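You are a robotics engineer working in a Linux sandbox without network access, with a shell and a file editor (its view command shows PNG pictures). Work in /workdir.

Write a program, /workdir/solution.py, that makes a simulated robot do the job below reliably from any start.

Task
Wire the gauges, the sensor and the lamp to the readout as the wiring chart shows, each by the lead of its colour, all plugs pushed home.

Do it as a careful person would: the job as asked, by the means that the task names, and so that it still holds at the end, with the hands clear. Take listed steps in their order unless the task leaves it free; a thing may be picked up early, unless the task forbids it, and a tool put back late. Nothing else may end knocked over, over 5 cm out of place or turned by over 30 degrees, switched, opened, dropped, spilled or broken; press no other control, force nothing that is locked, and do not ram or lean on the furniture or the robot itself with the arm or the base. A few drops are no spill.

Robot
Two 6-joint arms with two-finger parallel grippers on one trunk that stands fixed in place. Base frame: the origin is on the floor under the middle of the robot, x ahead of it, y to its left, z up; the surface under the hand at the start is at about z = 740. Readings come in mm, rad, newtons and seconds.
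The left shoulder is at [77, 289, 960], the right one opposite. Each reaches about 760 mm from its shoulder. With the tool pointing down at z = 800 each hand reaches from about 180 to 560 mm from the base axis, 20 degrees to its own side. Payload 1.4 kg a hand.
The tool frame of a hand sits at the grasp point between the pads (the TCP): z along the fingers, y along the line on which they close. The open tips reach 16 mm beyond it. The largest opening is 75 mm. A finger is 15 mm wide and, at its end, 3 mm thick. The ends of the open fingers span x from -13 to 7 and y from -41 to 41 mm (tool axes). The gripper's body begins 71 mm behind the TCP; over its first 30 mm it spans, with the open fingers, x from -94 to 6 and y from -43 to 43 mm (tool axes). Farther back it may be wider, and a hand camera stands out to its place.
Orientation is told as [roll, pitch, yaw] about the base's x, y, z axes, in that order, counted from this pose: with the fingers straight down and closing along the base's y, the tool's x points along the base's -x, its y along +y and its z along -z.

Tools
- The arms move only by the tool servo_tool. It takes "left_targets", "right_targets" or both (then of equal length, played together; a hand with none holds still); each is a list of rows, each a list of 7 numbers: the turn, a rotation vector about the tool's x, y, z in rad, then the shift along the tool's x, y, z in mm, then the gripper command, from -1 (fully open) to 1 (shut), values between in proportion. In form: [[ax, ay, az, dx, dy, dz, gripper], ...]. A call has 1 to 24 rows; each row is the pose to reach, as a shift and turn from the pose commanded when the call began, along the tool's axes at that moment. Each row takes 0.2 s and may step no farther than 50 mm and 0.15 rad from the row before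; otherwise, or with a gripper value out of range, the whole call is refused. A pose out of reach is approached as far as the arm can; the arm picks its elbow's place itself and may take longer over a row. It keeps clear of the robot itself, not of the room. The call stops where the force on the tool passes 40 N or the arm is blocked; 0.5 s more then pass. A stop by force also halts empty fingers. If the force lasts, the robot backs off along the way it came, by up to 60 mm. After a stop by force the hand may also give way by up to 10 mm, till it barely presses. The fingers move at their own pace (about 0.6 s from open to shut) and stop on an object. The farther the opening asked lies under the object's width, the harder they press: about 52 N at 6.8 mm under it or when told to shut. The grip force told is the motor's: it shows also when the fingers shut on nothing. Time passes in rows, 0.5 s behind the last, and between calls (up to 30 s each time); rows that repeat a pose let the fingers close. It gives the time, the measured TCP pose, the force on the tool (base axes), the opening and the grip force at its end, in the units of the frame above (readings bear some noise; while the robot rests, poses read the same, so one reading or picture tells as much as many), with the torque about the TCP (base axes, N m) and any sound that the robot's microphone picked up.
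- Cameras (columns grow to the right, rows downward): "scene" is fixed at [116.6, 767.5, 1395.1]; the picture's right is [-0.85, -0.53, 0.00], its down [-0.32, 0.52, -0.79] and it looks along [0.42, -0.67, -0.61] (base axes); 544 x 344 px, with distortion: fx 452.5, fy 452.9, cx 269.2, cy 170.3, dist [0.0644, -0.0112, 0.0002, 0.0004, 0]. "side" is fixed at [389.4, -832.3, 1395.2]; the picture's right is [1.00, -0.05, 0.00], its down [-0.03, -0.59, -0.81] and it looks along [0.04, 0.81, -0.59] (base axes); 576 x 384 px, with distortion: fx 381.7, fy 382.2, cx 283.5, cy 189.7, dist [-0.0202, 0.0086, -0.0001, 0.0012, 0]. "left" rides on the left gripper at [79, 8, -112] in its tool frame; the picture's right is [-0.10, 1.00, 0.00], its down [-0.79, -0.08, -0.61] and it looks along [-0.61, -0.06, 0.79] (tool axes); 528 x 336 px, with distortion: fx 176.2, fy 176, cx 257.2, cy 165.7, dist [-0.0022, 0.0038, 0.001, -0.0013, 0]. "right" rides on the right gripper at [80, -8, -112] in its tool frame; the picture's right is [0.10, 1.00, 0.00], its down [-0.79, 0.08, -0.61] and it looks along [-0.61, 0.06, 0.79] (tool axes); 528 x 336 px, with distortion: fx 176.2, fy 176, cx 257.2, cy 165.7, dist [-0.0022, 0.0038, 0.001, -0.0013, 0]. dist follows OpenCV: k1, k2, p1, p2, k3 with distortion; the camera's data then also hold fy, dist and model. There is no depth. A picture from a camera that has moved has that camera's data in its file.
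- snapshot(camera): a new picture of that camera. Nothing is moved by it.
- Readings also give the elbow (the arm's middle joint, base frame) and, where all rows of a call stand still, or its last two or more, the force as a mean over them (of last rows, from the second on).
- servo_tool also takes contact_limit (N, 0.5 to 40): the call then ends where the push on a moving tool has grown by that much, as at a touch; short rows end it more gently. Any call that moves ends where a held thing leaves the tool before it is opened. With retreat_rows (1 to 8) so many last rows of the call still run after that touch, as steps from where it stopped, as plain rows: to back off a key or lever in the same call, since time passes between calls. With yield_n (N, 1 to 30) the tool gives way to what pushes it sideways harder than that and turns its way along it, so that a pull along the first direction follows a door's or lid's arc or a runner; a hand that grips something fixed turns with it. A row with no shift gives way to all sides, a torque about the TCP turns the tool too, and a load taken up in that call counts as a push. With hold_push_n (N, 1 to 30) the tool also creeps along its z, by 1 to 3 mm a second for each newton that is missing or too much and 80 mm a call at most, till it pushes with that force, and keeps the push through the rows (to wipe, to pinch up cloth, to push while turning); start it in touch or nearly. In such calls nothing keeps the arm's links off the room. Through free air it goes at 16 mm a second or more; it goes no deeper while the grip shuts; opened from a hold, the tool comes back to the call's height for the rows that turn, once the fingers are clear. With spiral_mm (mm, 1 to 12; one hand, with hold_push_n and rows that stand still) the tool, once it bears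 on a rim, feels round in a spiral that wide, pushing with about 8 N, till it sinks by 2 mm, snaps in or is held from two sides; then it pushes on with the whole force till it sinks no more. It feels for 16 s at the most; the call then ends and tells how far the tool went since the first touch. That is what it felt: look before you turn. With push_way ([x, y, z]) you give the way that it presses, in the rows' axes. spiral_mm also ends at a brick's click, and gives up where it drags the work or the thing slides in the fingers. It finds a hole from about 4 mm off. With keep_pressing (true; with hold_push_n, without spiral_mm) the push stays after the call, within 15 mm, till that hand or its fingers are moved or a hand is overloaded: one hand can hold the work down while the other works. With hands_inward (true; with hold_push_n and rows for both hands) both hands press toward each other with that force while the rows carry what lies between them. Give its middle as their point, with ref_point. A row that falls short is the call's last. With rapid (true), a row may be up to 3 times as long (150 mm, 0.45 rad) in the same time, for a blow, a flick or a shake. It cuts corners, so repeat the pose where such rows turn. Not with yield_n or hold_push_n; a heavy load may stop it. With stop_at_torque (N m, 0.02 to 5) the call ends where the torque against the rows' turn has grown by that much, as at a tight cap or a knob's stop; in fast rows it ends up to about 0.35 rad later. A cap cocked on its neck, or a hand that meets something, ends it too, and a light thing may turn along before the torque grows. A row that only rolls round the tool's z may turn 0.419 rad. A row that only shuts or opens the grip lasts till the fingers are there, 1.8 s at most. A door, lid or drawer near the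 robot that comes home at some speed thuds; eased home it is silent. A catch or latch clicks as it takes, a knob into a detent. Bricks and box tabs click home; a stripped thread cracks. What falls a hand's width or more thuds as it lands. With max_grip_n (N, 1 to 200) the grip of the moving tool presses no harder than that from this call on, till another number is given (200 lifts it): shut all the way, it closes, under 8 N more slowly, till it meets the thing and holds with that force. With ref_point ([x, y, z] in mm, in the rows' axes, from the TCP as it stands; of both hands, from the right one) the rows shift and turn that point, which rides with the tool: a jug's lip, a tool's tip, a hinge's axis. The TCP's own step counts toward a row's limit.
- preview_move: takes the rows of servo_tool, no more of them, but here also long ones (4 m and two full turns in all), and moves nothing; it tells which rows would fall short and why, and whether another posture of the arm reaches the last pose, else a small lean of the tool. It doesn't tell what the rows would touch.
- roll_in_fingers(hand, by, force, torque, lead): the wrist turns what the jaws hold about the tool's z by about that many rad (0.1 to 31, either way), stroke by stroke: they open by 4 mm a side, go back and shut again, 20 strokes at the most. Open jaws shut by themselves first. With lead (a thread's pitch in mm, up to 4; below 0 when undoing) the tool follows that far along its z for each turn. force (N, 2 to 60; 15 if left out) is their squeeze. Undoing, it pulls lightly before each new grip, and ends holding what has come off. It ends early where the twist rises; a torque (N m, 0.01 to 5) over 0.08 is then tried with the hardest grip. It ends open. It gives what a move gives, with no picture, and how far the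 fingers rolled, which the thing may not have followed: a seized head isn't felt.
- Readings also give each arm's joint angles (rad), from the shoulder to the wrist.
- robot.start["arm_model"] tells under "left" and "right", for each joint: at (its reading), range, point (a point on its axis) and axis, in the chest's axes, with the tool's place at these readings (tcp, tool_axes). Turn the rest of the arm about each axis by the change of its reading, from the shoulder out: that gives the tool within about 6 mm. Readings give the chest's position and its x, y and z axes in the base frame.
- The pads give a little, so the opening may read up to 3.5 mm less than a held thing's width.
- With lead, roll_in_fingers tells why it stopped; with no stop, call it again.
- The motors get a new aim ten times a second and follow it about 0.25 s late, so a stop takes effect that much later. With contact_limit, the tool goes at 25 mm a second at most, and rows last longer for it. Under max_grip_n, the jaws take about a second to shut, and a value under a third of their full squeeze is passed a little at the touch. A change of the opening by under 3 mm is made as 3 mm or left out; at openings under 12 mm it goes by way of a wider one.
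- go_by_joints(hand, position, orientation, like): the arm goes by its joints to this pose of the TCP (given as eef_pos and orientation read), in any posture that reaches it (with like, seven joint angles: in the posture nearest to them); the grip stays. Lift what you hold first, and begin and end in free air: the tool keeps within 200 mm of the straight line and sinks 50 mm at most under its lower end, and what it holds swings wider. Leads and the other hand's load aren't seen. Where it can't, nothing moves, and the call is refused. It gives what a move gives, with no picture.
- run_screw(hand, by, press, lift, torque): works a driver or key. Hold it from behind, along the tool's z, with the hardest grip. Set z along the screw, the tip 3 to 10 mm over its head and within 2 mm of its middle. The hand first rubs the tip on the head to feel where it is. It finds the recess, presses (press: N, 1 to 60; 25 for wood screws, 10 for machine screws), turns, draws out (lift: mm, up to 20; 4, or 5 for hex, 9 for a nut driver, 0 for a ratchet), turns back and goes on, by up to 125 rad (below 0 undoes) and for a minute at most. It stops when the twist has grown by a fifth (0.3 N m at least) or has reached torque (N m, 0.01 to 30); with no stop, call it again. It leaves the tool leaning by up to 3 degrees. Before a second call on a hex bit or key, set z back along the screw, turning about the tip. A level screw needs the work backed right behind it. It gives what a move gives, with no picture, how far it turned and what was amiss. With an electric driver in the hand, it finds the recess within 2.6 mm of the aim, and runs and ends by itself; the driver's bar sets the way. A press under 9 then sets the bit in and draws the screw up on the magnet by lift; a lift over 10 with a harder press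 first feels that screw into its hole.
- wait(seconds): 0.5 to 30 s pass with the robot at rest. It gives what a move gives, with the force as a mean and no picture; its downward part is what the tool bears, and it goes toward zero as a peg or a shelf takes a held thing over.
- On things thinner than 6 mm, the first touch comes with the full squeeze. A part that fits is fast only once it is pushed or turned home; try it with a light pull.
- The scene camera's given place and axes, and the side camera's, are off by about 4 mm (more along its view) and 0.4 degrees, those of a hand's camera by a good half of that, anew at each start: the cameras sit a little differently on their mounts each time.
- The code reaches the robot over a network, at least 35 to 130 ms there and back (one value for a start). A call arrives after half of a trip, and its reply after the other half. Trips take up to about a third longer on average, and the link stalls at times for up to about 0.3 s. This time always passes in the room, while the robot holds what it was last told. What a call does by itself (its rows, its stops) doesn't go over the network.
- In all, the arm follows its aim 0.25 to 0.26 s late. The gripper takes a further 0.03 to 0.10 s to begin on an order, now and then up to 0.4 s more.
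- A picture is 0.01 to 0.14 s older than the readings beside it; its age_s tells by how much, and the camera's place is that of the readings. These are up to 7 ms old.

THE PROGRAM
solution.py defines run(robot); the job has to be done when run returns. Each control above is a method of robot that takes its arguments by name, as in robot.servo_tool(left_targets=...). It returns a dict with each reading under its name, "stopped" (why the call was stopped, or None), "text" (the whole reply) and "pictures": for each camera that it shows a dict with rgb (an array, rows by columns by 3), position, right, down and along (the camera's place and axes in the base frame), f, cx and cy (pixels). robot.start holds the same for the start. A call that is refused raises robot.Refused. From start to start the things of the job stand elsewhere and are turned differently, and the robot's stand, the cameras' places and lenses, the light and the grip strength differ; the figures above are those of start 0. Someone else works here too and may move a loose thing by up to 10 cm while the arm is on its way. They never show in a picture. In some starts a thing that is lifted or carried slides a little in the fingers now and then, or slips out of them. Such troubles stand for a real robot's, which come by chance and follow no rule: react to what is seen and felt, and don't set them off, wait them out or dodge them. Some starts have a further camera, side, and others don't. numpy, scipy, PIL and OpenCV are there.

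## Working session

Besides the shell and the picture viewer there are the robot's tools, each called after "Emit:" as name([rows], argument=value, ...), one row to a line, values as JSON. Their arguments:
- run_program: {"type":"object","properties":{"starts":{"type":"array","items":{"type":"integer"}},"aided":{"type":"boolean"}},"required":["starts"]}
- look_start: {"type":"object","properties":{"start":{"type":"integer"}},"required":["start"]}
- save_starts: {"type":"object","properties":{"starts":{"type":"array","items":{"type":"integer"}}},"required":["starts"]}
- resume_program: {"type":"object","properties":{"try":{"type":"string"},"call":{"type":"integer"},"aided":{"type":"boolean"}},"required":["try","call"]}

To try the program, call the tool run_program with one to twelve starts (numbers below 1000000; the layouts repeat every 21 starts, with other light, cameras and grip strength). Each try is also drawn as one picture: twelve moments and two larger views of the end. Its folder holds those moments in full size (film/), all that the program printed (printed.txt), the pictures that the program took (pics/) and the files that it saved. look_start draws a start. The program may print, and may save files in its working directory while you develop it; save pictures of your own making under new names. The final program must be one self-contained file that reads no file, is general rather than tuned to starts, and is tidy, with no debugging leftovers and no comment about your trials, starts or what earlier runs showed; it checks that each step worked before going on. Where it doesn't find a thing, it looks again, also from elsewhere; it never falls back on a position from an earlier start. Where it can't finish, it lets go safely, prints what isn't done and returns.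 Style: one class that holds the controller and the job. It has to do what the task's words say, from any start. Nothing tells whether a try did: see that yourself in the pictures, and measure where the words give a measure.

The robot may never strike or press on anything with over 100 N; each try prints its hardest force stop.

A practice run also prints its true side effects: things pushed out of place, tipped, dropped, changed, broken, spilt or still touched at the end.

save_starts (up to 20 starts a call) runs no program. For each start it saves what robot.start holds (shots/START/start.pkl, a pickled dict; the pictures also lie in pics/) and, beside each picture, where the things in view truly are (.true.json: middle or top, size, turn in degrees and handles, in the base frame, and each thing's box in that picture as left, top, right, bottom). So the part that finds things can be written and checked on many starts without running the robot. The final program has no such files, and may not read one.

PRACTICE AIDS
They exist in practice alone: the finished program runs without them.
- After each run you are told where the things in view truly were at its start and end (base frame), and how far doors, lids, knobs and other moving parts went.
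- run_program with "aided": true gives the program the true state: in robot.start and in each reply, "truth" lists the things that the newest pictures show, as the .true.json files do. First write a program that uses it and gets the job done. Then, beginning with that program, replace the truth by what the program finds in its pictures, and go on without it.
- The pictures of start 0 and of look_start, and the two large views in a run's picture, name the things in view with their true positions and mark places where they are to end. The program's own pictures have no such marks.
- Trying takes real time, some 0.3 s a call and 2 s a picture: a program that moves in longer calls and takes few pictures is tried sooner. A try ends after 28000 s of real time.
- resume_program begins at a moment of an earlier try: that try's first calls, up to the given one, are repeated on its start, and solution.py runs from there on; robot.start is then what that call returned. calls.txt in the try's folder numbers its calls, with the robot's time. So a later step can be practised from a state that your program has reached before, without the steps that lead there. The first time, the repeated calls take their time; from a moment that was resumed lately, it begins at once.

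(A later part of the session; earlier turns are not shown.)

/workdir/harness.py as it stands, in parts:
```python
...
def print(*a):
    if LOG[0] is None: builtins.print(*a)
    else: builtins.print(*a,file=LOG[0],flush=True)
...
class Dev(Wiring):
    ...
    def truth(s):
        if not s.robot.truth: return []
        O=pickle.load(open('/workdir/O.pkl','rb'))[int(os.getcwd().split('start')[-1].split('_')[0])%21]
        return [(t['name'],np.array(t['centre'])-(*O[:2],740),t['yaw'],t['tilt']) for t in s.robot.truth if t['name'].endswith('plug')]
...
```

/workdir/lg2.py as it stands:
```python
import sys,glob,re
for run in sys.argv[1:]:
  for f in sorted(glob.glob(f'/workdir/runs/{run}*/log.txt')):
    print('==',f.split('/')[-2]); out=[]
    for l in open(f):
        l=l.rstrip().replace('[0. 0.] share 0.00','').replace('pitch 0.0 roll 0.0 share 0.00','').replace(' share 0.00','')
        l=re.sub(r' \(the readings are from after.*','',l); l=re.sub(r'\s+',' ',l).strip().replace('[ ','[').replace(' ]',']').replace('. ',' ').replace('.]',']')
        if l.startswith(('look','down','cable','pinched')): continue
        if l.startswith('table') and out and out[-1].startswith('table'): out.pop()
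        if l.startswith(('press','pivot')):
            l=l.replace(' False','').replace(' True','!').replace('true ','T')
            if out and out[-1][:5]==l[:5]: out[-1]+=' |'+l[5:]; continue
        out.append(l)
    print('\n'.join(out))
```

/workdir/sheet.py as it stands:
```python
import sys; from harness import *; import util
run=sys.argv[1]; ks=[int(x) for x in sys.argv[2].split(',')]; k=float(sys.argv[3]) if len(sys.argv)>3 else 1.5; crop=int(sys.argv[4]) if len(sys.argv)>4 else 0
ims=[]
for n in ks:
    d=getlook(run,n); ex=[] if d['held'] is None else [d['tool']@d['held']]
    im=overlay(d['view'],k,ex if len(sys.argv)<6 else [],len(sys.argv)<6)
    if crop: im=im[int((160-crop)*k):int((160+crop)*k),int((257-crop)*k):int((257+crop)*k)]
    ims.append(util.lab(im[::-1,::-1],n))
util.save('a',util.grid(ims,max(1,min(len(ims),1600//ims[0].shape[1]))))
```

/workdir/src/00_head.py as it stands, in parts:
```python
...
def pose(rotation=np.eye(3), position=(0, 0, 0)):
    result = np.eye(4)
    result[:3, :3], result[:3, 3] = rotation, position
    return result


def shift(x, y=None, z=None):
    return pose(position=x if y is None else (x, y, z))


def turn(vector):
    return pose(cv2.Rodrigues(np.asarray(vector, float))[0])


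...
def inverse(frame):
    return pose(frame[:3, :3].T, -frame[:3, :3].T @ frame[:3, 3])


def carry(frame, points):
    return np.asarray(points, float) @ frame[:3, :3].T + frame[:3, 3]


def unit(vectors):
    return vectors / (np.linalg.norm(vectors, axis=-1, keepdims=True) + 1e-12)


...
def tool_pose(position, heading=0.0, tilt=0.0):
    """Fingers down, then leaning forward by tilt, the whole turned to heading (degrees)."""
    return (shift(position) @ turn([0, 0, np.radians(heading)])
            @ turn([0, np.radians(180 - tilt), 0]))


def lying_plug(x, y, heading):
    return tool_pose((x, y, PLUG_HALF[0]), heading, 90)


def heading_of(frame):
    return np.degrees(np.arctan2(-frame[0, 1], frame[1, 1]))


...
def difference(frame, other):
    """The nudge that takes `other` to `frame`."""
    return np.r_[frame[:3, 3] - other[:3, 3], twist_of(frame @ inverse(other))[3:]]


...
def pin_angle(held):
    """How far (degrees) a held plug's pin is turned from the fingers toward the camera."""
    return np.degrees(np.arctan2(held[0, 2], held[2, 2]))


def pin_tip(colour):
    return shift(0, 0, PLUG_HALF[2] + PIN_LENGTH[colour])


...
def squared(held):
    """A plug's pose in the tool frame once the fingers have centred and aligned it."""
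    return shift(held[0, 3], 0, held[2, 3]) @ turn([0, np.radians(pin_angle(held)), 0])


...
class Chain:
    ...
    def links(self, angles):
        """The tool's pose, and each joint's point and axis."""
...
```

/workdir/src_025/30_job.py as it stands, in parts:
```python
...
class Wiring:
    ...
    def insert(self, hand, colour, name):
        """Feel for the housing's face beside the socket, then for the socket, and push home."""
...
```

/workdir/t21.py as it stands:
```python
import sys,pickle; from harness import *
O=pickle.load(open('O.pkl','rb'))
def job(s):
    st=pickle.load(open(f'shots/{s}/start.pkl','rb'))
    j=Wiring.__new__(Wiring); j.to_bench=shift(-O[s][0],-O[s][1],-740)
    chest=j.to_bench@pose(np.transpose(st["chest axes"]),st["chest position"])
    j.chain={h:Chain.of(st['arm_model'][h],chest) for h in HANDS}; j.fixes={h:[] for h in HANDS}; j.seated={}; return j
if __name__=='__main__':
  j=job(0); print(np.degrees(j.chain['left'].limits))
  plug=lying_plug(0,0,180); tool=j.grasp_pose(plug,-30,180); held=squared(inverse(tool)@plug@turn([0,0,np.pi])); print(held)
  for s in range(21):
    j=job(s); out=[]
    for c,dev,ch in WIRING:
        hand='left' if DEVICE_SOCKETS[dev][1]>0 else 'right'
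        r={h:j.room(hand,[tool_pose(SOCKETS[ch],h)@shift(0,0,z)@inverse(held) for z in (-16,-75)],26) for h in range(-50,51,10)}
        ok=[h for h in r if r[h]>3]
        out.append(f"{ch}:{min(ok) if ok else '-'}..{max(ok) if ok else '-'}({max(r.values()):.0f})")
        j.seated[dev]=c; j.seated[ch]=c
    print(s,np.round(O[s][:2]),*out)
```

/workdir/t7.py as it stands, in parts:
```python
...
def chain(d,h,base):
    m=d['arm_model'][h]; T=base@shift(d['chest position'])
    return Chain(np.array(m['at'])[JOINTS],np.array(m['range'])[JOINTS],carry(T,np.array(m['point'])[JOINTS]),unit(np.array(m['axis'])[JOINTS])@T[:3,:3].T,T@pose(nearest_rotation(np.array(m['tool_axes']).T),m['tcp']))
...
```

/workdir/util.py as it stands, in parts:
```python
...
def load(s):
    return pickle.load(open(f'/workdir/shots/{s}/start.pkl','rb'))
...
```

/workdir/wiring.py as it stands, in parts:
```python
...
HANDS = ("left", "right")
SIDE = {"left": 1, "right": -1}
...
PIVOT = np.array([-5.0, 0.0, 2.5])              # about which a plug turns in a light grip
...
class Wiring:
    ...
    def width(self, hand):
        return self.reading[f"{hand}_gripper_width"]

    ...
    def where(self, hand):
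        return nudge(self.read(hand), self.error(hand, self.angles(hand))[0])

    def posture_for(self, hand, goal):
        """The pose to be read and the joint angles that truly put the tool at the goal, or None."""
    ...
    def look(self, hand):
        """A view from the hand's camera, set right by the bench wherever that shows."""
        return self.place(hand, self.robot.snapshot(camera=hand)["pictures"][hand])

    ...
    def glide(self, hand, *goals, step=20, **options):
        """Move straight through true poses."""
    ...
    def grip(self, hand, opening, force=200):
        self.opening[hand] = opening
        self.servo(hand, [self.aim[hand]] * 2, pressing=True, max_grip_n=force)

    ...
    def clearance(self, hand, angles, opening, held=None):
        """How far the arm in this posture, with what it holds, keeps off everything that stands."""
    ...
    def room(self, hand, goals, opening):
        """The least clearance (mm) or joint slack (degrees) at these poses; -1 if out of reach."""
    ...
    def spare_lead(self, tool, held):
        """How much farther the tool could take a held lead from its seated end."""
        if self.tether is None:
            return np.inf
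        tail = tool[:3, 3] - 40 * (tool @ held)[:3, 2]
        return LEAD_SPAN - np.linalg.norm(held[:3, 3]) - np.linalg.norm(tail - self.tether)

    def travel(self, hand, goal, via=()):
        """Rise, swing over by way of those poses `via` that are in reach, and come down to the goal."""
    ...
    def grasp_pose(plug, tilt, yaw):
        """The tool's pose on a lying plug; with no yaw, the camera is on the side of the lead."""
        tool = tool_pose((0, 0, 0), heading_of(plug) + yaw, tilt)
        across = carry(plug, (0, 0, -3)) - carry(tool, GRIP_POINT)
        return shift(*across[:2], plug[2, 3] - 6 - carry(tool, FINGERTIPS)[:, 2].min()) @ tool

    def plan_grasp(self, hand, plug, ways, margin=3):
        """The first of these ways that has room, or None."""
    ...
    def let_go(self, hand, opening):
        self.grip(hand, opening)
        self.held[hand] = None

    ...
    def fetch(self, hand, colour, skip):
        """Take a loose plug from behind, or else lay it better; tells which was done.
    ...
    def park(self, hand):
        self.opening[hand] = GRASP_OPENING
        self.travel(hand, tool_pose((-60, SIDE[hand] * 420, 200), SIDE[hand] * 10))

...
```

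```bash
cd /workdir; python lg2.py 026_start12 | cut -c1-700
```

```text
== 026_start12
found 0.96 [69.09 -361.98 8] heading 90.0
found 0.90 [148.31 -360.58 8] heading 90.0
option True pick [69.09 -361.98] (40, 0)
table [4.11 3.82 3.86 3.86 1.79] roll 0 [68.58 -359.88 7.76] heading 90.5 pitch 0.6 roll 0.0
held w 15.2 [-1.91 0.02 15.01] alpha -50.3 [0.04 -0.23]
MARK ring gauge_held call 16 t 25.1
MARK ring gauge_up call 16 t 25.1
socket ring gauge -0.0 11.193071448644957
held clear 3.1 w 15.2 true-est [-0.6 -1.9 -7.1] tilt 90 est 90 [-1.39 0 15.34] alpha -50.3
held clear 3.0 w 15.2 true-est [-0.7 -1.8 -7.2] tilt 90 est 90 [-2.09 0 14.9] alpha -50.3
press 6 [-0.1 8.9 5.3] F [-1 2 -6] T[1 8 -4] 90
held short 3.3 true-est [0.5 -2.1 -4.4] tilt 90 est 90 [-0.22 0 11.94] alpha -50.3
TRIAL spiral (0, 0) t 42.4
t: 63.6 | left_eef_pos: [290.7, 497.8, 937.4] | left_orientation: [0.004, 0.014, 0.19] | left_ft_force: [-0.5, -0.7, -0.5] | left_mean force: [-0.08, -0.05, 0.09] | left_torque: [0.02, -0.01, 0.0] | left_gripper_width: 30.1 | left_grip_force: 0.1 | left_joint angles: [-0.641, 0.291, 0.0, 1.662, 1.201, 1.58, -0.45] | left_elbow: [137.2, 356.9, 121 t 63.6
press 25 [-2 -2 13.1] F [2 -5 -11] T[-2 -2 4] 86 | 5 [-0.6 0.3 9.6] F [-6 -4 -11] T[0 -2 6] 90 | -6 [1.2 1 8.5] F [-6 -6 -9] T[1 -2 6] 91 | -9 [2 2.9 6.7] F [-6 -5 -6] T[0 -2 6] 91 | -12 [2 4.9 5.3] F [-9 -4 -5] T[1 -1 6] 91 | -15 [2.2 5.6 4.4] F [-8 -5 -2] T[1 -1 6] 91 | -18 [2.8 6.2 3.7] F [-8 -5 1] T[1 -1 6] 92 | -21 [3.4 6.7 2.4] F [-8 -6 4] T[1 -1 6] 91 | -24 [4 7.5 1.1] F [-7 -6 7] T[1 -1 6] 92 | -27 [4.6 7.6 0.2] F [-10 -6 9] T[1 -1 5] 92 | -30 [5.5 7.4 -0.8] F [-7 -7 10] T[1 -1 5] 92 | -33 [5.8 7.7 -1.4] F [-13 -7 12] T[1 -1 5] 93
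held clear 2.9 w 14.9 true-est [0.5 -2.4 -4.3] tilt 94 est 85 [-0.04 0 12.05] alpha -50.9
TRIAL 0 (0, 0) t 76.7
press 6 [-0.7 -1.7 7.2] F [1 -1 -4] T[0 -2 3] 89 | 10 [-1.4 -2.8 10.4] F [3 -0 -9] T[0 -2 4] 89 | 14 [-2 -3.6 12.7] F [-1 -0 -13] T[-1 -2 6] 89
SOUND 59 heard: snap
press 18 [-2.3 -4 16.9] F [2 -0 -16]! T[0 -2 10] 89 | 22 [-3.1 -4.8 18.6] F [-4 1 -19] T[-1 -2 10] 88 | 5 [-1 0.2 13.5] F [-1 2 -2] T[-1 -2 10] 88 | -6 [1.3 4.9 8.9] F [1 -1 5] T[0 -2 10] 89 | -9 [2.3 5 6.4] F [1 0 8] T[0 -1 10] 90 | -12 [2.1 4.7 4.9] F [-2 1 11] T[0 -1 8] 90
SOUND 67 heard: pop
press -15 [17 1.3 -22.9] F [0 -0 0] T[14 -6 -23] 84
held clear 3.3 w 14.9 true-est [1 -2.3 -3.9] tilt 89 est 90 [0.13 0 12.16] alpha -50.9
TRIAL 3 (0, 0) t 95.1
press 6 [-0.9 -1.9 6.9] F [-1 -0 -7] T[-1 -2 1] 89 | 10 [-2.4 -2 11.1] F [0 1 -6] T[-1 -2 5] 89 | 14 [-2.4 -2.3 13.2] F [-2 2 -12] T[-1 -2 6] 88
SOUND 79 heard: snap
press 18 [-2.5 -3.2 17.8] F [-1 -1 -16]! T[-1 -2 10] 88 | 22 [-2.7 -3.7 19.3] F [-6 0 -23] T[-1 -2 10] 88 | 5 [-0.5 0.1 13.9] F [-4 -0 -6] T[-1 -2 10] 87 | -6 [0.4 5.1 8.7] F [1 -1 5] T[0 -2 10] 89 | -9 [0.9 4.7 7.5] F [-0 1 10] T[0 -1 9] 90 | -12 [2.3 4.9 5.1] F [-3 0 8] T[0 -1 8] 90
SOUND 87 heard: pop
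press -15 [22.4 -0.8 -29.5] F [0 -0 -0] T[19 -8 -30] 82
held clear 3.3 w 14.9 true-est [0.6 -1.6 -3.3] tilt 88 est 89 [-0.05 0 12.05] alpha -50.3
TRIAL spiral (3, -2) t 117.7
t: 139.1 | left_eef_pos: [290.8, 498.0, 937.3] | left_orientation: [0.004, 0.014, 0.19] | left_ft_force: [1.5, 0.6, -0.6] | left_mean force: [0.03, -0.03, 0.01] | left_torque: [-0.01, 0.03, -0.01] | left_gripper_width: 30.1 | left_grip_force: 0.1 | left_joint angles: [-0.641, 0.291, 0.0, 1.662, 1.199, 1.58, -0.45] | left_elbow: [137.2, 356.9, 121 t 139.1
press 25 [15.7 -4.4 2.9] F [-3 -2 -12] T[13 -7 -3] 80 | 5 [23.4 -2 1.1] F [-4 0 -12] T[24 -5 -4] 89 | -6 [28.1 -2.2 -0.3] F [-13 -3 -16] T[26 -4 -4] 89 | -9 [29.3 -1.7 -1.6] F [-18 -2 -15] T[26 -4 -4] 89 | -12 [29.8 -1.4 -2.2] F [-20 -2 -13] T[26 -4 -4] 89
held clear 3.0 w 14.9 true-est [0.4 -1.9 -4.2] tilt 93 est 86 [0.31 0 12.28] alpha -50.9
TRIAL 3 (-1, 1) t 145.7
press 6 [-1.5 -0.4 8.1] F [3 1 -4] T[-1 -2 3] 89 | 10 [-1.7 -1 10.8] F [-2 -2 -12] T[-1 -2 5] 88 | 14 [-2.2 -1.7 12.7] F [-1 -3 -16] T[-1 -2 6] 88
SOUND 112 heard: snap
press 18 [-3.2 -2.1 17.5] F [5 0 -16]! T[-1 -2 10] 88 | 22 [-3.2 -3.4 19.2] F [1 -2 -23] T[-1 -2 10] 88 | 5 [-0.4 0.4 13.6] F [-2 -1 -8] T[-1 -2 10] 87 | -6 [0.1 5.1 9.1] F [-2 1 4] T[0 -2 10] 89 | -9 [0.9 6.2 7.6] F [-2 -0 6] T[0 -1 10] 89 | -12 [2 6.1 6] F [-2 1 8] T[0 -1 10] 90 | -15 [3.1 6.3 3.2] F [-4 -2 8] T[0 -1 8] 90
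SOUND 121 heard: pop
press -18 [22 1.9 -32.6] F [1 0 -0] T[18 -5 -33] 82
held clear 3.3 w 14.9 true-est [0.5 -1.9 -3.4] tilt 90 est 89 [0.13 0 12.16] alpha -49.6
TRIAL 0 (-1, 1) t 170.0
press 6 [-0.8 -1.3 4.7] F [2 0 -4] T[0 -2 -1] 90 | 10 [-1 -2.1 9.8] F [2 0 -5] T[0 -2 4] 90 | 14 [-2.2 -2.6 12.8] F [0 3 -11] T[0 -2 5] 90
SOUND 133 heard: snap
press 18 [-2.6 -2.5 18] F [1 0 -14]! T[0 -2 10] 90 | 22 [-2.1 -3.6 19.6] F [-4 -2 -26] T[0 -2 10] 89 | 5 [-0.2 0.1 13.8] F [0 1 -3] T[-1 -2 10] 89 | -6 [1.2 5.6 9] F [-0 0 7] T[0 -1 10] 90 | -9 [1.9 5.6 7.5] F [-2 1 8] T[0 -1 10] 91 | -12 [3.3 5.7 4.9] F [-2 -2 8] T[0 -1 8] 91 | -15 [4.1 5.9 2.1] F [-5 -2 9] T[1 -1 6] 91
SOUND 142 heard: pop
press -18 [27.9 -0.3 -40.6] F [0 0 2] T[23 -7 -41] 81
held clear 3.1 w 14.9 true-est [0.6 -2.4 -3.5] tilt 90 est 90 [0.13 0 12.16] alpha -50.3
press 6 [-1 -1 5.8] F [3 0 -6] T[-1 -2 0] 89 | 10 [-1.5 -0.9 10.4] F [3 -1 -7] T[0 -2 5] 90 | 15 [-2.5 -2 13.8] F [-3 1 -14] T[0 -2 6] 89
SOUND 154 heard: snap
press 20 [-2.3 -2.5 18.3] F [-2 -2 -18]! T[0 -2 10] 89 | 25 [-2.8 -4 19.9] F [-2 -3 -27] T[-1 -2 10] 88 | 30 [-4.2 -4.9 21.6] F [-4 0 -29] T[-1 -2 10] 88
TRUTH [(array([114., -304., 9]), 85), (array([146., -57., 34]), 90)]
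TRUTH [(array([114., -304., 9]), 85), (array([146., -57., 34]), 90)]
MARK ring gauge_done call 161 t 210.5
found 0.93 [117.13 -300.48 8] heading -54.0
option True pick [117.13 -300.48] (40, 0)
table [3.82 3.5 3.54 3.54 1.71] roll -0 [117.9 -302.54 8.94] heading -48.5 pitch -3.0 roll 0.0
held w 15.2 [-1.36 1.07 14.43] alpha -47.3 [0.03 0.34]
MARK 1_held call 173 t 226.9
```

```bash
cd /workdir; grep -n "look\|pivot\|MARK" runs/026_start0/log.txt | tail -22 | cut -c1-150; cat >> t21.py <<'E'
def restore(run,mark):
    j=Dev.__new__(Dev); j.__dict__.update(pickle.load(open(glob.glob(f'runs/{run}*/state_{mark}.pkl')[0],'rb'))); return j
E
python - <<'E'
from t21 import *
j=restore('026_start12','1_held'); hand='right'
print(j.where(hand)[:3,3],heading_of(j.where(hand)),j.tether,j.spare_lead(j.where(hand),j.held[hand]))
held=j.held[hand]
pin=tool_pose((-25,-125,25),90,55); g=pin@inverse(held@pin_tip('blue')); print(g[:3,3],j.room(hand,[g],16),j.spare_lead(g,held),j.posture_for(hand,g) is not None, j.chain[hand].points[0])
E
```

```text
121:  look 23 right call 149 backing 103 corr [ 0.64 -0.18 -0.32] [ 0.06 -0.1   0.1 ] 
123:  look 24 right call 151 backing 129 corr [ 0.26 -1.1  -0.27] [-0.03 -0.02 -0.02] 
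125:MARK lamp_done call 151 t 180.8
126:  look 25 right call 153 backing 220 corr [ 0.44  0.39 -0.23] [-0.09 -0.06  0.02] 
129:  look 26 right call 155 backing 57 corr [-0.25 -0.52  0.92] [-0.28  0.39 -0.3 ] 
131:  look 27 right call 157 backing 37 corr [-0.7  -0.52  0.6 ] [-0.26 -0.14 -0.29] 
139:  look 28 right call 166 backing 55 corr [-0.6   2.02  0.08] [-0.01 -0.04  0.2 ] true-est [21.9 -4.4  2.2] tilt 56 est 90
140:  look 29 right call 171 backing 226 corr [-0.17 -0.78 -0.29] [ 0.06  0.09 -0.12] 
143:  look 30 right call 173 backing 91 corr [-0.14  1.02 -0.61] [0.23 0.07 0.14] 
145:  look 31 right call 175 backing 72 corr [ 0.48 -0.97  0.58] [-0.24  0.15 -0.2 ] 
147:  look 32 right call 177 backing 80 corr [-0.61  1.35 -0.77] [ 0.12 -0.06  0.17] 
149:  look 33 right call 179 backing 78 corr [0.95 0.38 0.47] [ 0.21 -0.24 -0.  ] 
152:MARK OUT_held call 181 t 221.0
153:  look 34 right call 183 backing 130 corr [ 0.14 -0.25 -0.57] [-0.09 -0.13  0.22] true-est [ 0.9 -0.   1.9] tilt 55 est 52
154:  pivot 2.9 5.9
155:  pivot 8.0 6.7
156:  pivot 8.1 6.7
158:  pivot -16.8 15.7
159:  pivot 0.7 15.6
160:  pivot 3.0 15.6
161:  pivot -2.6 16.1
163:  look 35 right call 195 backing 117 corr [ 0.03 -0.12 -0.25] [-0.09  0.05  0.13] true-est [ 39.3 -72.9  66.2] tilt 65 est 20
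[ 109.9  -293.87   61.75] -48.75138864676012 [121. -55.  34.] 51.32786595490393
[ -25.   -152.86   56.32] 28.713928441472753 64.44036597231087 True [-296.08 -383.08  179.1 ]
```

```bash
cd /workdir; python sheet.py 026_start0 30,33,34,35 2 100 x; python - <<'E'
from t21 import *
j=restore('026_start12','1_held'); hand='right'
held=j.held[hand]
pin=tool_pose((-25,-125,25),90,55); g=pin@inverse(held@pin_tip('blue'))
ch=j.chain[hand]; here=j.where(hand)
for via in ([],[pose(g[:3,:3],(LANE,here[1,3],0))]):
  for height,back in ((100,0),(70,30)):
    raised=[shift(*back*unit(ch.points[0,:2]-p[:2,3]),max(0,height-p[2,3]))@p for p in (here,*via,g)]
    st=[j.posture_for(hand,p) for p in raised]; st=[x for x in st if x]
    over=np.vstack([np.linspace(a[1],b[1],6) for a,b in zip(st,st[1:])])
    print([round(j.clearance(hand,a,16,held)) for a in over],[round(j.spare_lead(ch.links(a)[0],held)) for a in over])
E
```

```text
[45, 51, 73, 90, 57, 32] [42, 50, 43, 37, 39, 50]
[70, 67, 66, 69, 67, 35] [36, 37, 26, 19, 20, 32]
[45, 38, 48, 48, 55, 74, 74, 88, 99, 73, 49, 32] [42, 20, -8, -28, -34, -24, -24, 3, 25, 41, 49, 50]
[70, 67, 67, 71, 75, 76, 76, 76, 76, 76, 57, 35] [36, 10, -18, -37, -42, -30, -30, -6, 12, 26, 32, 32]
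```

View /workdir/v/a.png

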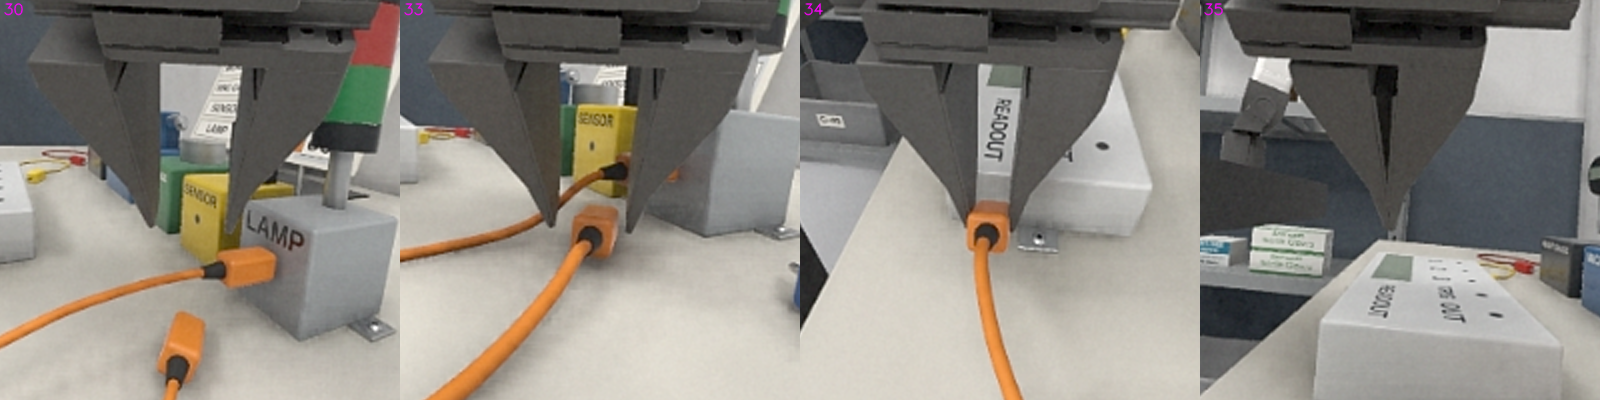

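```bash
cd /workdir; grep "pivot" runs/025_start2/log.txt | head -24 | awk '{printf "%s/%s ",$2,$3}'; echo; cat > solution.py <<'E'
import sys; sys.path.insert(0,'/workdir')
from harness import *
class Exp(Dev):
    def tell(s,hand,tag):
        T=s.where(hand); t=min([t for t in s.truth() if t[0].startswith(s.colour)],key=lambda t:np.linalg.norm(t[1]-T[:3,3]))
        tilt=np.degrees(np.arctan2(-SIDE[hand]*T[1,2],-T[2,2]))
        print('  T',tag,'c',carry(inverse(T),t[1]).round(1),'alpha %.0f'%(tilt-t[3]),'grip',s.reading[hand+'_grip_force'],s.width(hand))
    def pivot(s,hand,colour,target,force,leans,P):
        held,side=s.held[hand],SIDE[hand]; first,wall=pin_angle(held),111
        def turned(angle): return shift(P)@turn([0,np.radians(angle-first),0])@shift(-P)@held
        def tool(angle,gap=0):
            lean=np.interp(angle,(-50,-10,30),leans)
            return tool_pose((-25,side*(wall+gap),25),-side*90,lean)@inverse(turned(angle)@pin_tip(colour))
        s.travel(hand,tool(first,14)); s.look(hand); s.glide(hand,tool(first,3)); s.tell(hand,'start')
        s.grip(hand,0,force)
        for a in np.linspace(first,target,11)[1:]:
            s.glide(hand,tool(a),step=5); s.tell(hand,'%.0f lag %.1f model %s'%(a,side*difference(s.where(hand),tool(a))[1],turned(a)[[0,2],3].round(1)))
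            if s.width(hand)<10: break
        s.glide(hand,tool(a)); s.tell(hand,'again')
        s.grip(hand,0); s.tell(hand,'shut'); s.held[hand]=turned(a)
        s.glide(hand,tool(a,10),shift(0,0,20)@tool(a,10)); s.look(hand); s.tell(hand,'free')
        s.glide(hand,shift(60,side*130,0)@tool(a,10)); s.let_go(hand,50)
def run(robot):
    j=Exp(robot); n=int(os.getcwd().split('start')[-1].split('_')[0])
    colour,hand=('orange','right') if n==0 else ('yellow','left'); j.colour=colour
    for h in HANDS: j.look(h); j.park(h)
    for force,leans,P in ((3,(55,35,25),PIVOT),(1.5,(45,25,15),PIVOT),(3,(45,25,15),np.array([-3,0,7.]))):
        print('TRIAL',force,leans,P)
        while not j.fetch(hand,colour,0): pass
        j.pivot(hand,colour,30,force,leans,P)
E
```

```text
0.4/6.2 2.4/6.4 4.1/5.5 5.7/6.1 6.2/6.9 -6.6/3.9 -6.1/4.7 0.6/6.4 2.5/6.7 4.1/6.8 6.0/6.2 0.5/5.1 -5.2/5.1 -3.8/4.4 1.8/6.2 3.6/5.9 5.4/6.2 5.4/5.9 -5.6/4.1 -3.1/4.0 -2.7/4.5 -1.0/7.0 1.9/6.3 3.4/6.8 
```

Emit:
run_program(starts=[0,21], aided=true)

```text
start 0: the program ran to its end; ended at 153 s after 117 calls; force stops 0; side effects: wire orange lead is still touched; picture: runs/027_start0/film.png
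truly, at the start (base frame, mm): yellow lead middle [444.0, 311.0, 743.0]; yellow plug middle [428.0, 198.0, 748.0], turned 58.0 degrees; yellow plug middle [358.0, 237.0, 748.0], turned 76.0 degrees; red lead middle [514.0, 450.0, 743.0]; red plug middle [587.0, 363.0, 748.0], turned 105.0 degrees; red plug middle [512.0, 336.0, 748.0], turned 125.0 degrees; blue lead middle [457.0, -418.0, 744.0]; blue plug middle [495.0, -312.0, 748.0], turned 138.0 degrees; blue plug middle [417.0, -312.0, 748.0], turned -90.0 degrees; black lead middle [597.0, -425.0, 743.0]; black plug middle [624.0, -317.0, 748.0], turned 95.0 degrees; black plug middle [545.0, -327.0, 748.0], turned 89.0 degrees; orange lead middle [420.0, -273.0, 743.0]; orange plug middle [489.0, -186.0, 748.0], turned 74.0 degrees; orange plug middle [413.0, -162.0, 748.0], turned 79.0 degrees
truly, at the end (base frame, mm): yellow lead middle [444.0, 311.0, 743.0]; yellow plug middle [428.0, 198.0, 748.0], turned 58.0 degrees; yellow plug middle [358.0, 237.0, 748.0], turned 76.0 degrees; red lead middle [514.0, 450.0, 743.0]; red plug middle [587.0, 363.0, 748.0], turned 105.0 degrees; red plug middle [512.0, 336.0, 748.0], turned 125.0 degrees; blue lead middle [360.0, -341.0, 744.0]; blue plug middle [495.0, -299.0, 748.0], turned -38.0 degrees; blue plug middle [305.0, -212.0, 748.0], turned -85.0 degrees; black lead middle [597.0, -425.0, 743.0]; black plug middle [624.0, -317.0, 748.0], turned 95.0 degrees; black plug middle [545.0, -327.0, 748.0], turned 89.0 degrees; orange lead middle [318.0, -251.0, 775.0]; orange plug middle [399.0, -176.0, 751.0], turned 109.0 degrees; orange plug middle [385.0, -217.0, 759.0], turned 117.0 degrees

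start 21: the program crashed; ended at 45 s after 34 calls; force stops 0; side effects: wire yellow lead b is still touched; wire yellow lead is still touched; picture: runs/027_start21/film.png
truly, at the start (base frame, mm): yellow lead middle [444.0, 311.0, 743.0]; yellow plug middle [428.0, 198.0, 748.0], turned 58.0 degrees; yellow plug middle [358.0, 237.0, 748.0], turned 76.0 degrees; red lead middle [514.0, 450.0, 743.0]; red plug middle [587.0, 363.0, 748.0], turned 105.0 degrees; red plug middle [512.0, 336.0, 748.0], turned 125.0 degrees; blue lead middle [457.0, -418.0, 744.0]; blue plug middle [495.0, -312.0, 748.0], turned 138.0 degrees; blue plug middle [417.0, -312.0, 748.0], turned -90.0 degrees; black lead middle [597.0, -425.0, 743.0]; black plug middle [624.0, -317.0, 748.0], turned 95.0 degrees; black plug middle [545.0, -327.0, 748.0], turned 89.0 degrees; orange lead middle [420.0, -273.0, 743.0]; orange plug middle [489.0, -186.0, 748.0], turned 74.0 degrees; orange plug middle [413.0, -162.0, 748.0], turned 79.0 degrees
truly, at the end (base frame, mm): yellow lead middle [348.0, 269.0, 796.0]; yellow plug middle [434.0, 193.0, 749.0], turned 27.0 degrees; yellow plug middle [324.0, 167.0, 805.0], turned -89.0 degrees; red lead middle [514.0, 450.0, 743.0]; red plug middle [587.0, 363.0, 748.0], turned 105.0 degrees; red plug middle [512.0, 336.0, 748.0], turned 125.0 degrees; blue lead middle [457.0, -418.0, 744.0]; blue plug middle [495.0, -312.0, 748.0], turned 138.0 degrees; blue plug middle [417.0, -312.0, 748.0], turned -90.0 degrees; black lead middle [597.0, -425.0, 743.0]; black plug middle [624.0, -317.0, 748.0], turned 95.0 degrees; black plug middle [545.0, -327.0, 748.0], turned 89.0 degrees; orange lead middle [420.0, -273.0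, 743.0]; orange plug middle [489.0, -186.0, 748.0], turned 74.0 degrees; orange plug middle [413.0, -162.0, 748.0], turned 79.0 degrees
Traceback (most recent call last):
  File "solution.py", line 30, in run
    j.pivot(hand,colour,30,force,leans,P)
    ~~~~~~~^^^^^^^^^^^^^^^^^^^^^^^^^^^^^^
  File "solution.py", line 22, in pivot
    s.glide(hand,shift(60,side*130,0)@tool(a,10)); s.let_go(hand,50)
    ~~~~~~~^^^^^^^^^^^^^^^^^^^^^^^^^^^^^^^^^^^^^^
  File "/workdir/wiring.py", line 1008, in glide
    raise Trouble(f"the {hand} hand cannot reach its goal")
wiring.Trouble: the left hand cannot reach its goal
```

```bash
cd /workdir; python lg2.py 027 | grep -v "^found\|^table" | cut -c1-200
```

```text
== 027_start0
TRIAL 3 (55, 35, 25) [-5 0 2.5]
option True pick [61.99 -189.77] (40, 0)
held w 15.1 [-2.59 1.5 14.81] alpha -51.1 [0.06 0.22]
T start c [-1.1 -0.8 14.7] alpha -51 grip 52.2 15.1
T -43 lag 1.8 model [-0.9 14.3] c [-1.2 -0.6 15.2] alpha -50 grip 6.4 15.8
T -35 lag 4.3 model [0.8 13.6] c [0.2 -1 14.1] alpha -51 grip 6.4 15.8
T -27 lag 7.0 model [2.3 12.7] c [0.5 -0.9 14.2] alpha -50 grip 6.9 15.8
T -19 lag 6.1 model [3.6 11.6] c [4.1 -0.5 12.9] alpha -43 grip 4.7 15.9
T -11 lag -5.8 model [4.8 10.3] c [13.6 -0.3 7.7] alpha -18 grip 4.7 15.9
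T -2 lag -3.8 model [5.8 8.8] c [14.8 0 6.6] alpha -14 grip 4.4 15.8
T 6 lag -0.8 model [6.6 7.2] c [13.8 -0.5 5.9] alpha -11 grip 4.3 15.9
T 14 lag -0.2 model [7.2 5.5] c [14.3 -0.6 3.5] alpha -2 grip 5.3 15.9
T 22 lag -3.2 model [7.5 3.8] c [15.1 -0.6 0.3] alpha 15 grip 4.7 15.9
T 30 lag -1.5 model [7.5 2] c [14.1 -0.7 -0.2] alpha 20 grip 4.7 15.8
T again c [14.1 -0.6 0.4] alpha 20 grip 4.5 15.8
T shut c [13.9 -0.9 -0.2] alpha 21 grip 52.2 14.8
T free c [13.1 0.3 0.2] alpha 20 grip 51.7 14.8
TRIAL 1.5 (45, 25, 15) [-5 0 2.5]
option False pick [87.89 -219.13] (40, 0)
held w 14.8 [-2.44 0.1 14.42] alpha -49.3 [0.18 -0.21]
rest [80 -220 8] heading 77.6
option True pick [129.96 -227.52] (40, 0)
held w 15.1 [-1.74 -0.82 13.38] alpha -53.8 [0.11 -0.5]
T start c [0.9 -0.2 12.5] alpha -60 grip 52.3 15.0
T -45 lag 2.1 model [-0.2 12.8] c [1.8 0.6 13.6] alpha -60 grip 5.6 15.8
T -37 lag 4.1 model [1.3 12] c [2.8 -0.3 12.6] alpha -59 grip 5.7 15.8
T -29 lag 5.8 model [2.6 11] c [3.9 -0.3 12.6] alpha -55 grip 4.9 15.9
T -20 lag 5.7 model [3.7 9.8] c [6.8 -0.5 10.5] alpha -49 grip 5.3 15.9
T -12 lag -1.7 model [4.7 8.4] c [14.4 -0.4 8.7] alpha -33 grip 4.2 15.8
T -4 lag -0.4 model [5.4 6.9] c [15.2 -0.5 7] alpha -26 grip 4.4 15.9
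T 5 lag -0.0 model [6 5.4] c [16 -0.2 6.4] alpha -18 grip 4.5 15.8
T 13 lag 1.5 model [6.3 3.7] c [17.1 -0.3 4.4] alpha -13 grip 4.6 15.8
T 22 lag 3.9 model [6.3 2.1] c [16.3 -0.4 3] alpha -10 grip 4.0 15.8
T 30 lag 5.5 model [6.2 0.4] c [17 -1.3 0.8] alpha -5 grip 4.0 15.8
T again c [17.5 -1 0.6] alpha -5 grip 3.8 15.8
T shut c [17.6 -1.7 0.5] alpha -5 grip 51.8 14.8
T free c [9.7 -2 4.4] alpha -7 grip 52.1 14.8
TRIAL 3 (45, 25, 15) [-3 0 7]
option True pick [-2.97 -205] (40, 0)
held w 15.1 [-2.45 0.86 14.1] alpha -51.5 [0.05 -0.55]
T start c [-1 -1 13.7] alpha -52 grip 51.9 15.1
T -43 lag 0.9 model [-1.4 14] c [0.3 -0.3 13.6] alpha -50 grip 5.7 15.8
T -35 lag 2.6 model [-0.5 13.7] c [1.9 -0.5 13.9] alpha -50 grip 6.1 15.8
T -27 lag 5.1 model [0.4 13.2] c [1.6 -0.4 13.3] alpha -50 grip 6.2 15.8
T -19 lag 7.2 model [1.3 12.7] c [3.1 -0.6 13.4] alpha -48 grip 6.4 15.8
T -11 lag -1.1 model [2.1 12] c [9.2 -0.4 11.3] alpha -25 grip 5.2 15.9
T -3 lag -3.3 model [2.7 11.3] c [10.8 -0.9 9.3] alpha -14 grip 4.4 15.9
T 6 lag -1.9 model [3.3 10.4] c [11.7 -0.4 8.1] alpha -8 grip 5.5 15.9
T 14 lag -0.7 model [3.7 9.5] c [12.2 -0.3 7.3] alpha -2 grip 4.6 15.8
T 22 lag -0.1 model [4 8.5] c [11.9 -0.5 6.5] alpha 5 grip 4.6 15.9
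T 30 lag 0.0 model [4.1 7.5] c [12.8 -0.2 4.6] alpha 10 grip 4.7 15.9
T again c [12.7 -0.1 4] alpha 11 grip 4.9 15.8
T shut c [12.9 0.1 4] alpha 12 grip 52.0 14.8
T free c [11.9 0.9 4.4] alpha 13 grip 52.2 14.8
== 027_start21
TRIAL 3 (55, 35, 25) [-5 0 2.5]
option True pick [5.6 206.51] (15, 0)
held w 15.1 [-4.65 1.04 13.16] alpha -74.5 [-0.04 -0.6]
T start c [-5.7 0.3 14.1] alpha -76 grip 51.9 15.1
T -64 lag 2.1 model [-2.7 12.9] c [-4.9 -0.2 14.4] alpha -75 grip 7.0 15.7
T -54 lag 4.1 model [-0.9 12.3] c [-2.8 -0.9 13.8] alpha -75 grip 7.1 15.7
T -43 lag 6.8 model [0.8 11.4] c [-1.5 -1 13.3] alpha -74 grip 7.2 15.7
T -33 lag 5.1 model [2.4 10.2] c [2.7 -1.2 12.1] alpha -64 grip 5.2 15.9
T -22 lag -3.1 model [3.6 8.8] c [13.1 -0.7 10.2] alpha -43 grip 5.0 15.7
T -12 lag -4.3 model [4.6 7.1] c [14.7 -1.3 7.4] alpha -26 grip 5.1 15.9
T -1 lag -1.6 model [5.3 5.3] c [14.8 -0.8 6.5] alpha -21 grip 5.4 15.9
T 9 lag -0.2 model [5.6 3.3] c [15.6 -0.8 4.3] alpha -12 grip 5.4 15.9
T 20 lag -4.2 model [5.6 1.4] c [14.4 -1.2 -0.6] alpha 12 grip 6.0 15.9
T 30 lag -1.2 model [5.2 -0.5] c [13.3 -0.8 -1.6] alpha 19 grip 5.1 15.7
T again c [13.8 -1.8 -0.4] alpha 19 grip 4.1 15.7
T shut c [13.7 -1.6 -0.3] alpha 20 grip 51.5 14.8
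T free c [13.1 -0 0.2] alpha 18 grip 52.6 14.8
```

```bash
cd /workdir; cat > t37.py <<'E'
from t21 import *
j=job(0)
for tilt in (-30,):
  plug=lying_plug(0,0,180); tool=j.grasp_pose(plug,tilt,180); held=squared(inverse(tool)@plug); print('tilt',tilt,held[:3,3],pin_angle(held))
  for s in (0,2,3,6,9,11,12,16,18,19):
    j=job(s); out=[]
    for c,dev,ch in WIRING:
        hand='left' if DEVICE_SOCKETS[dev][1]>0 else 'right'; j.seated[dev]=c
        G=lambda h:[tool_pose(SOCKETS[ch],h)@shift(0,0,z)@inverse(held) for z in (-16,-55)]
        r={h:j.room(hand,G(h),26) for h in range(-90,91,15)}
        out.append(ch+' '+''.join('.' if v<0 else str(min(9,int(v))) for v in r.values()))
        j.seated[ch]=c
    print('%2d'%s,np.round(O[s][:2]),' | '.join(out))
for s in (2,9,12,16):
  j=job(s); print(s,O[s][:2])
  for x in (100,40,-20):
    print(x,' '.join(''.join('#' if j.plan_grasp('right',lying_plug(x,y,h),[(-30,180)]) else '.' for h in range(-30,-211,-15)) for y in (-160,-220,-280,-340,-400)))
E
python t37.py
```

```text
tilt -30 [-1.18  0.   11.85] 59.99999999999999
 0 [352  30] 3 9969999993... | 1 .....99999... | 2 4....292..... | TRIG .....29999999 | OUT .....29999999
 2 [ 349. -118.] 3 99699999..... | 1 ...3999999... | 2 4....292..... | TRIG .....29999999 | OUT .....29789999
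 3 [405. -70.] 3 996999999.... | 1 ...1999999... | 2 4....292..... | TRIG .....29999999 | OUT .....29999999
 6 [407. -18.] 3 996999999.... | 1 ....999999... | 2 4....292..... | TRIG .....29999999 | OUT .....29999999
 9 [299.  25.] 3 99699...9.... | 1 ........99... | 2 4............ | TRIG ........99999 | OUT ........99999
11 [301.  -9.] 3 99699...9.... | 1 ....7...99... | 2 4............ | TRIG ........99999 | OUT ........99999
12 [356.  82.] 3 9969999999... | 1 .....99999... | 2 4....292..... | TRIG .....29999999 | OUT .....29999999
16 [407. -33.] 3 996999999.... | 1 ....999999... | 2 4....292..... | TRIG .....29999999 | OUT .....29999999
18 [371.  62.] 3 9969999999... | 1 .....99999... | 2 4....292..... | TRIG .....29999999 | OUT .....29999999
19 [ 304. -124.] 3 99699........ | 1 ....9...99... | 2 4............ | TRIG ........14999 | OUT .........4999
2 [ 349. -118.]
100 ............. ............. ...##........ ...##........ ....##.#.....
40 ............. .......#..... ...####...... ...####...... ....#####....
-20 ..........### ........##### ...########## ....######### ....#######..
9 [299.  25.]
100 ............. ............. .####.......# ..###........ ...##..##....
40 ............. #......#..... .#######....# ..#####..#### ..###########
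-20 ..........### ........##### ..########### ..########### ..###########
12 [356.  82.]
100 ............. #............ .####........ .####........ ..###........
40 ............. #............ .######.....# .######.....# ..#######....
-20 ...........## ##.......#### ############# .############ ..###########
16 [407. -33.]
100 ............. ............. ..###........ ...##........ ...##........
40 ............. ............. ..#####...... ...####...... ...#####.....
-20 ............# .#..........# ..#######...# ...######.... ...######....
```

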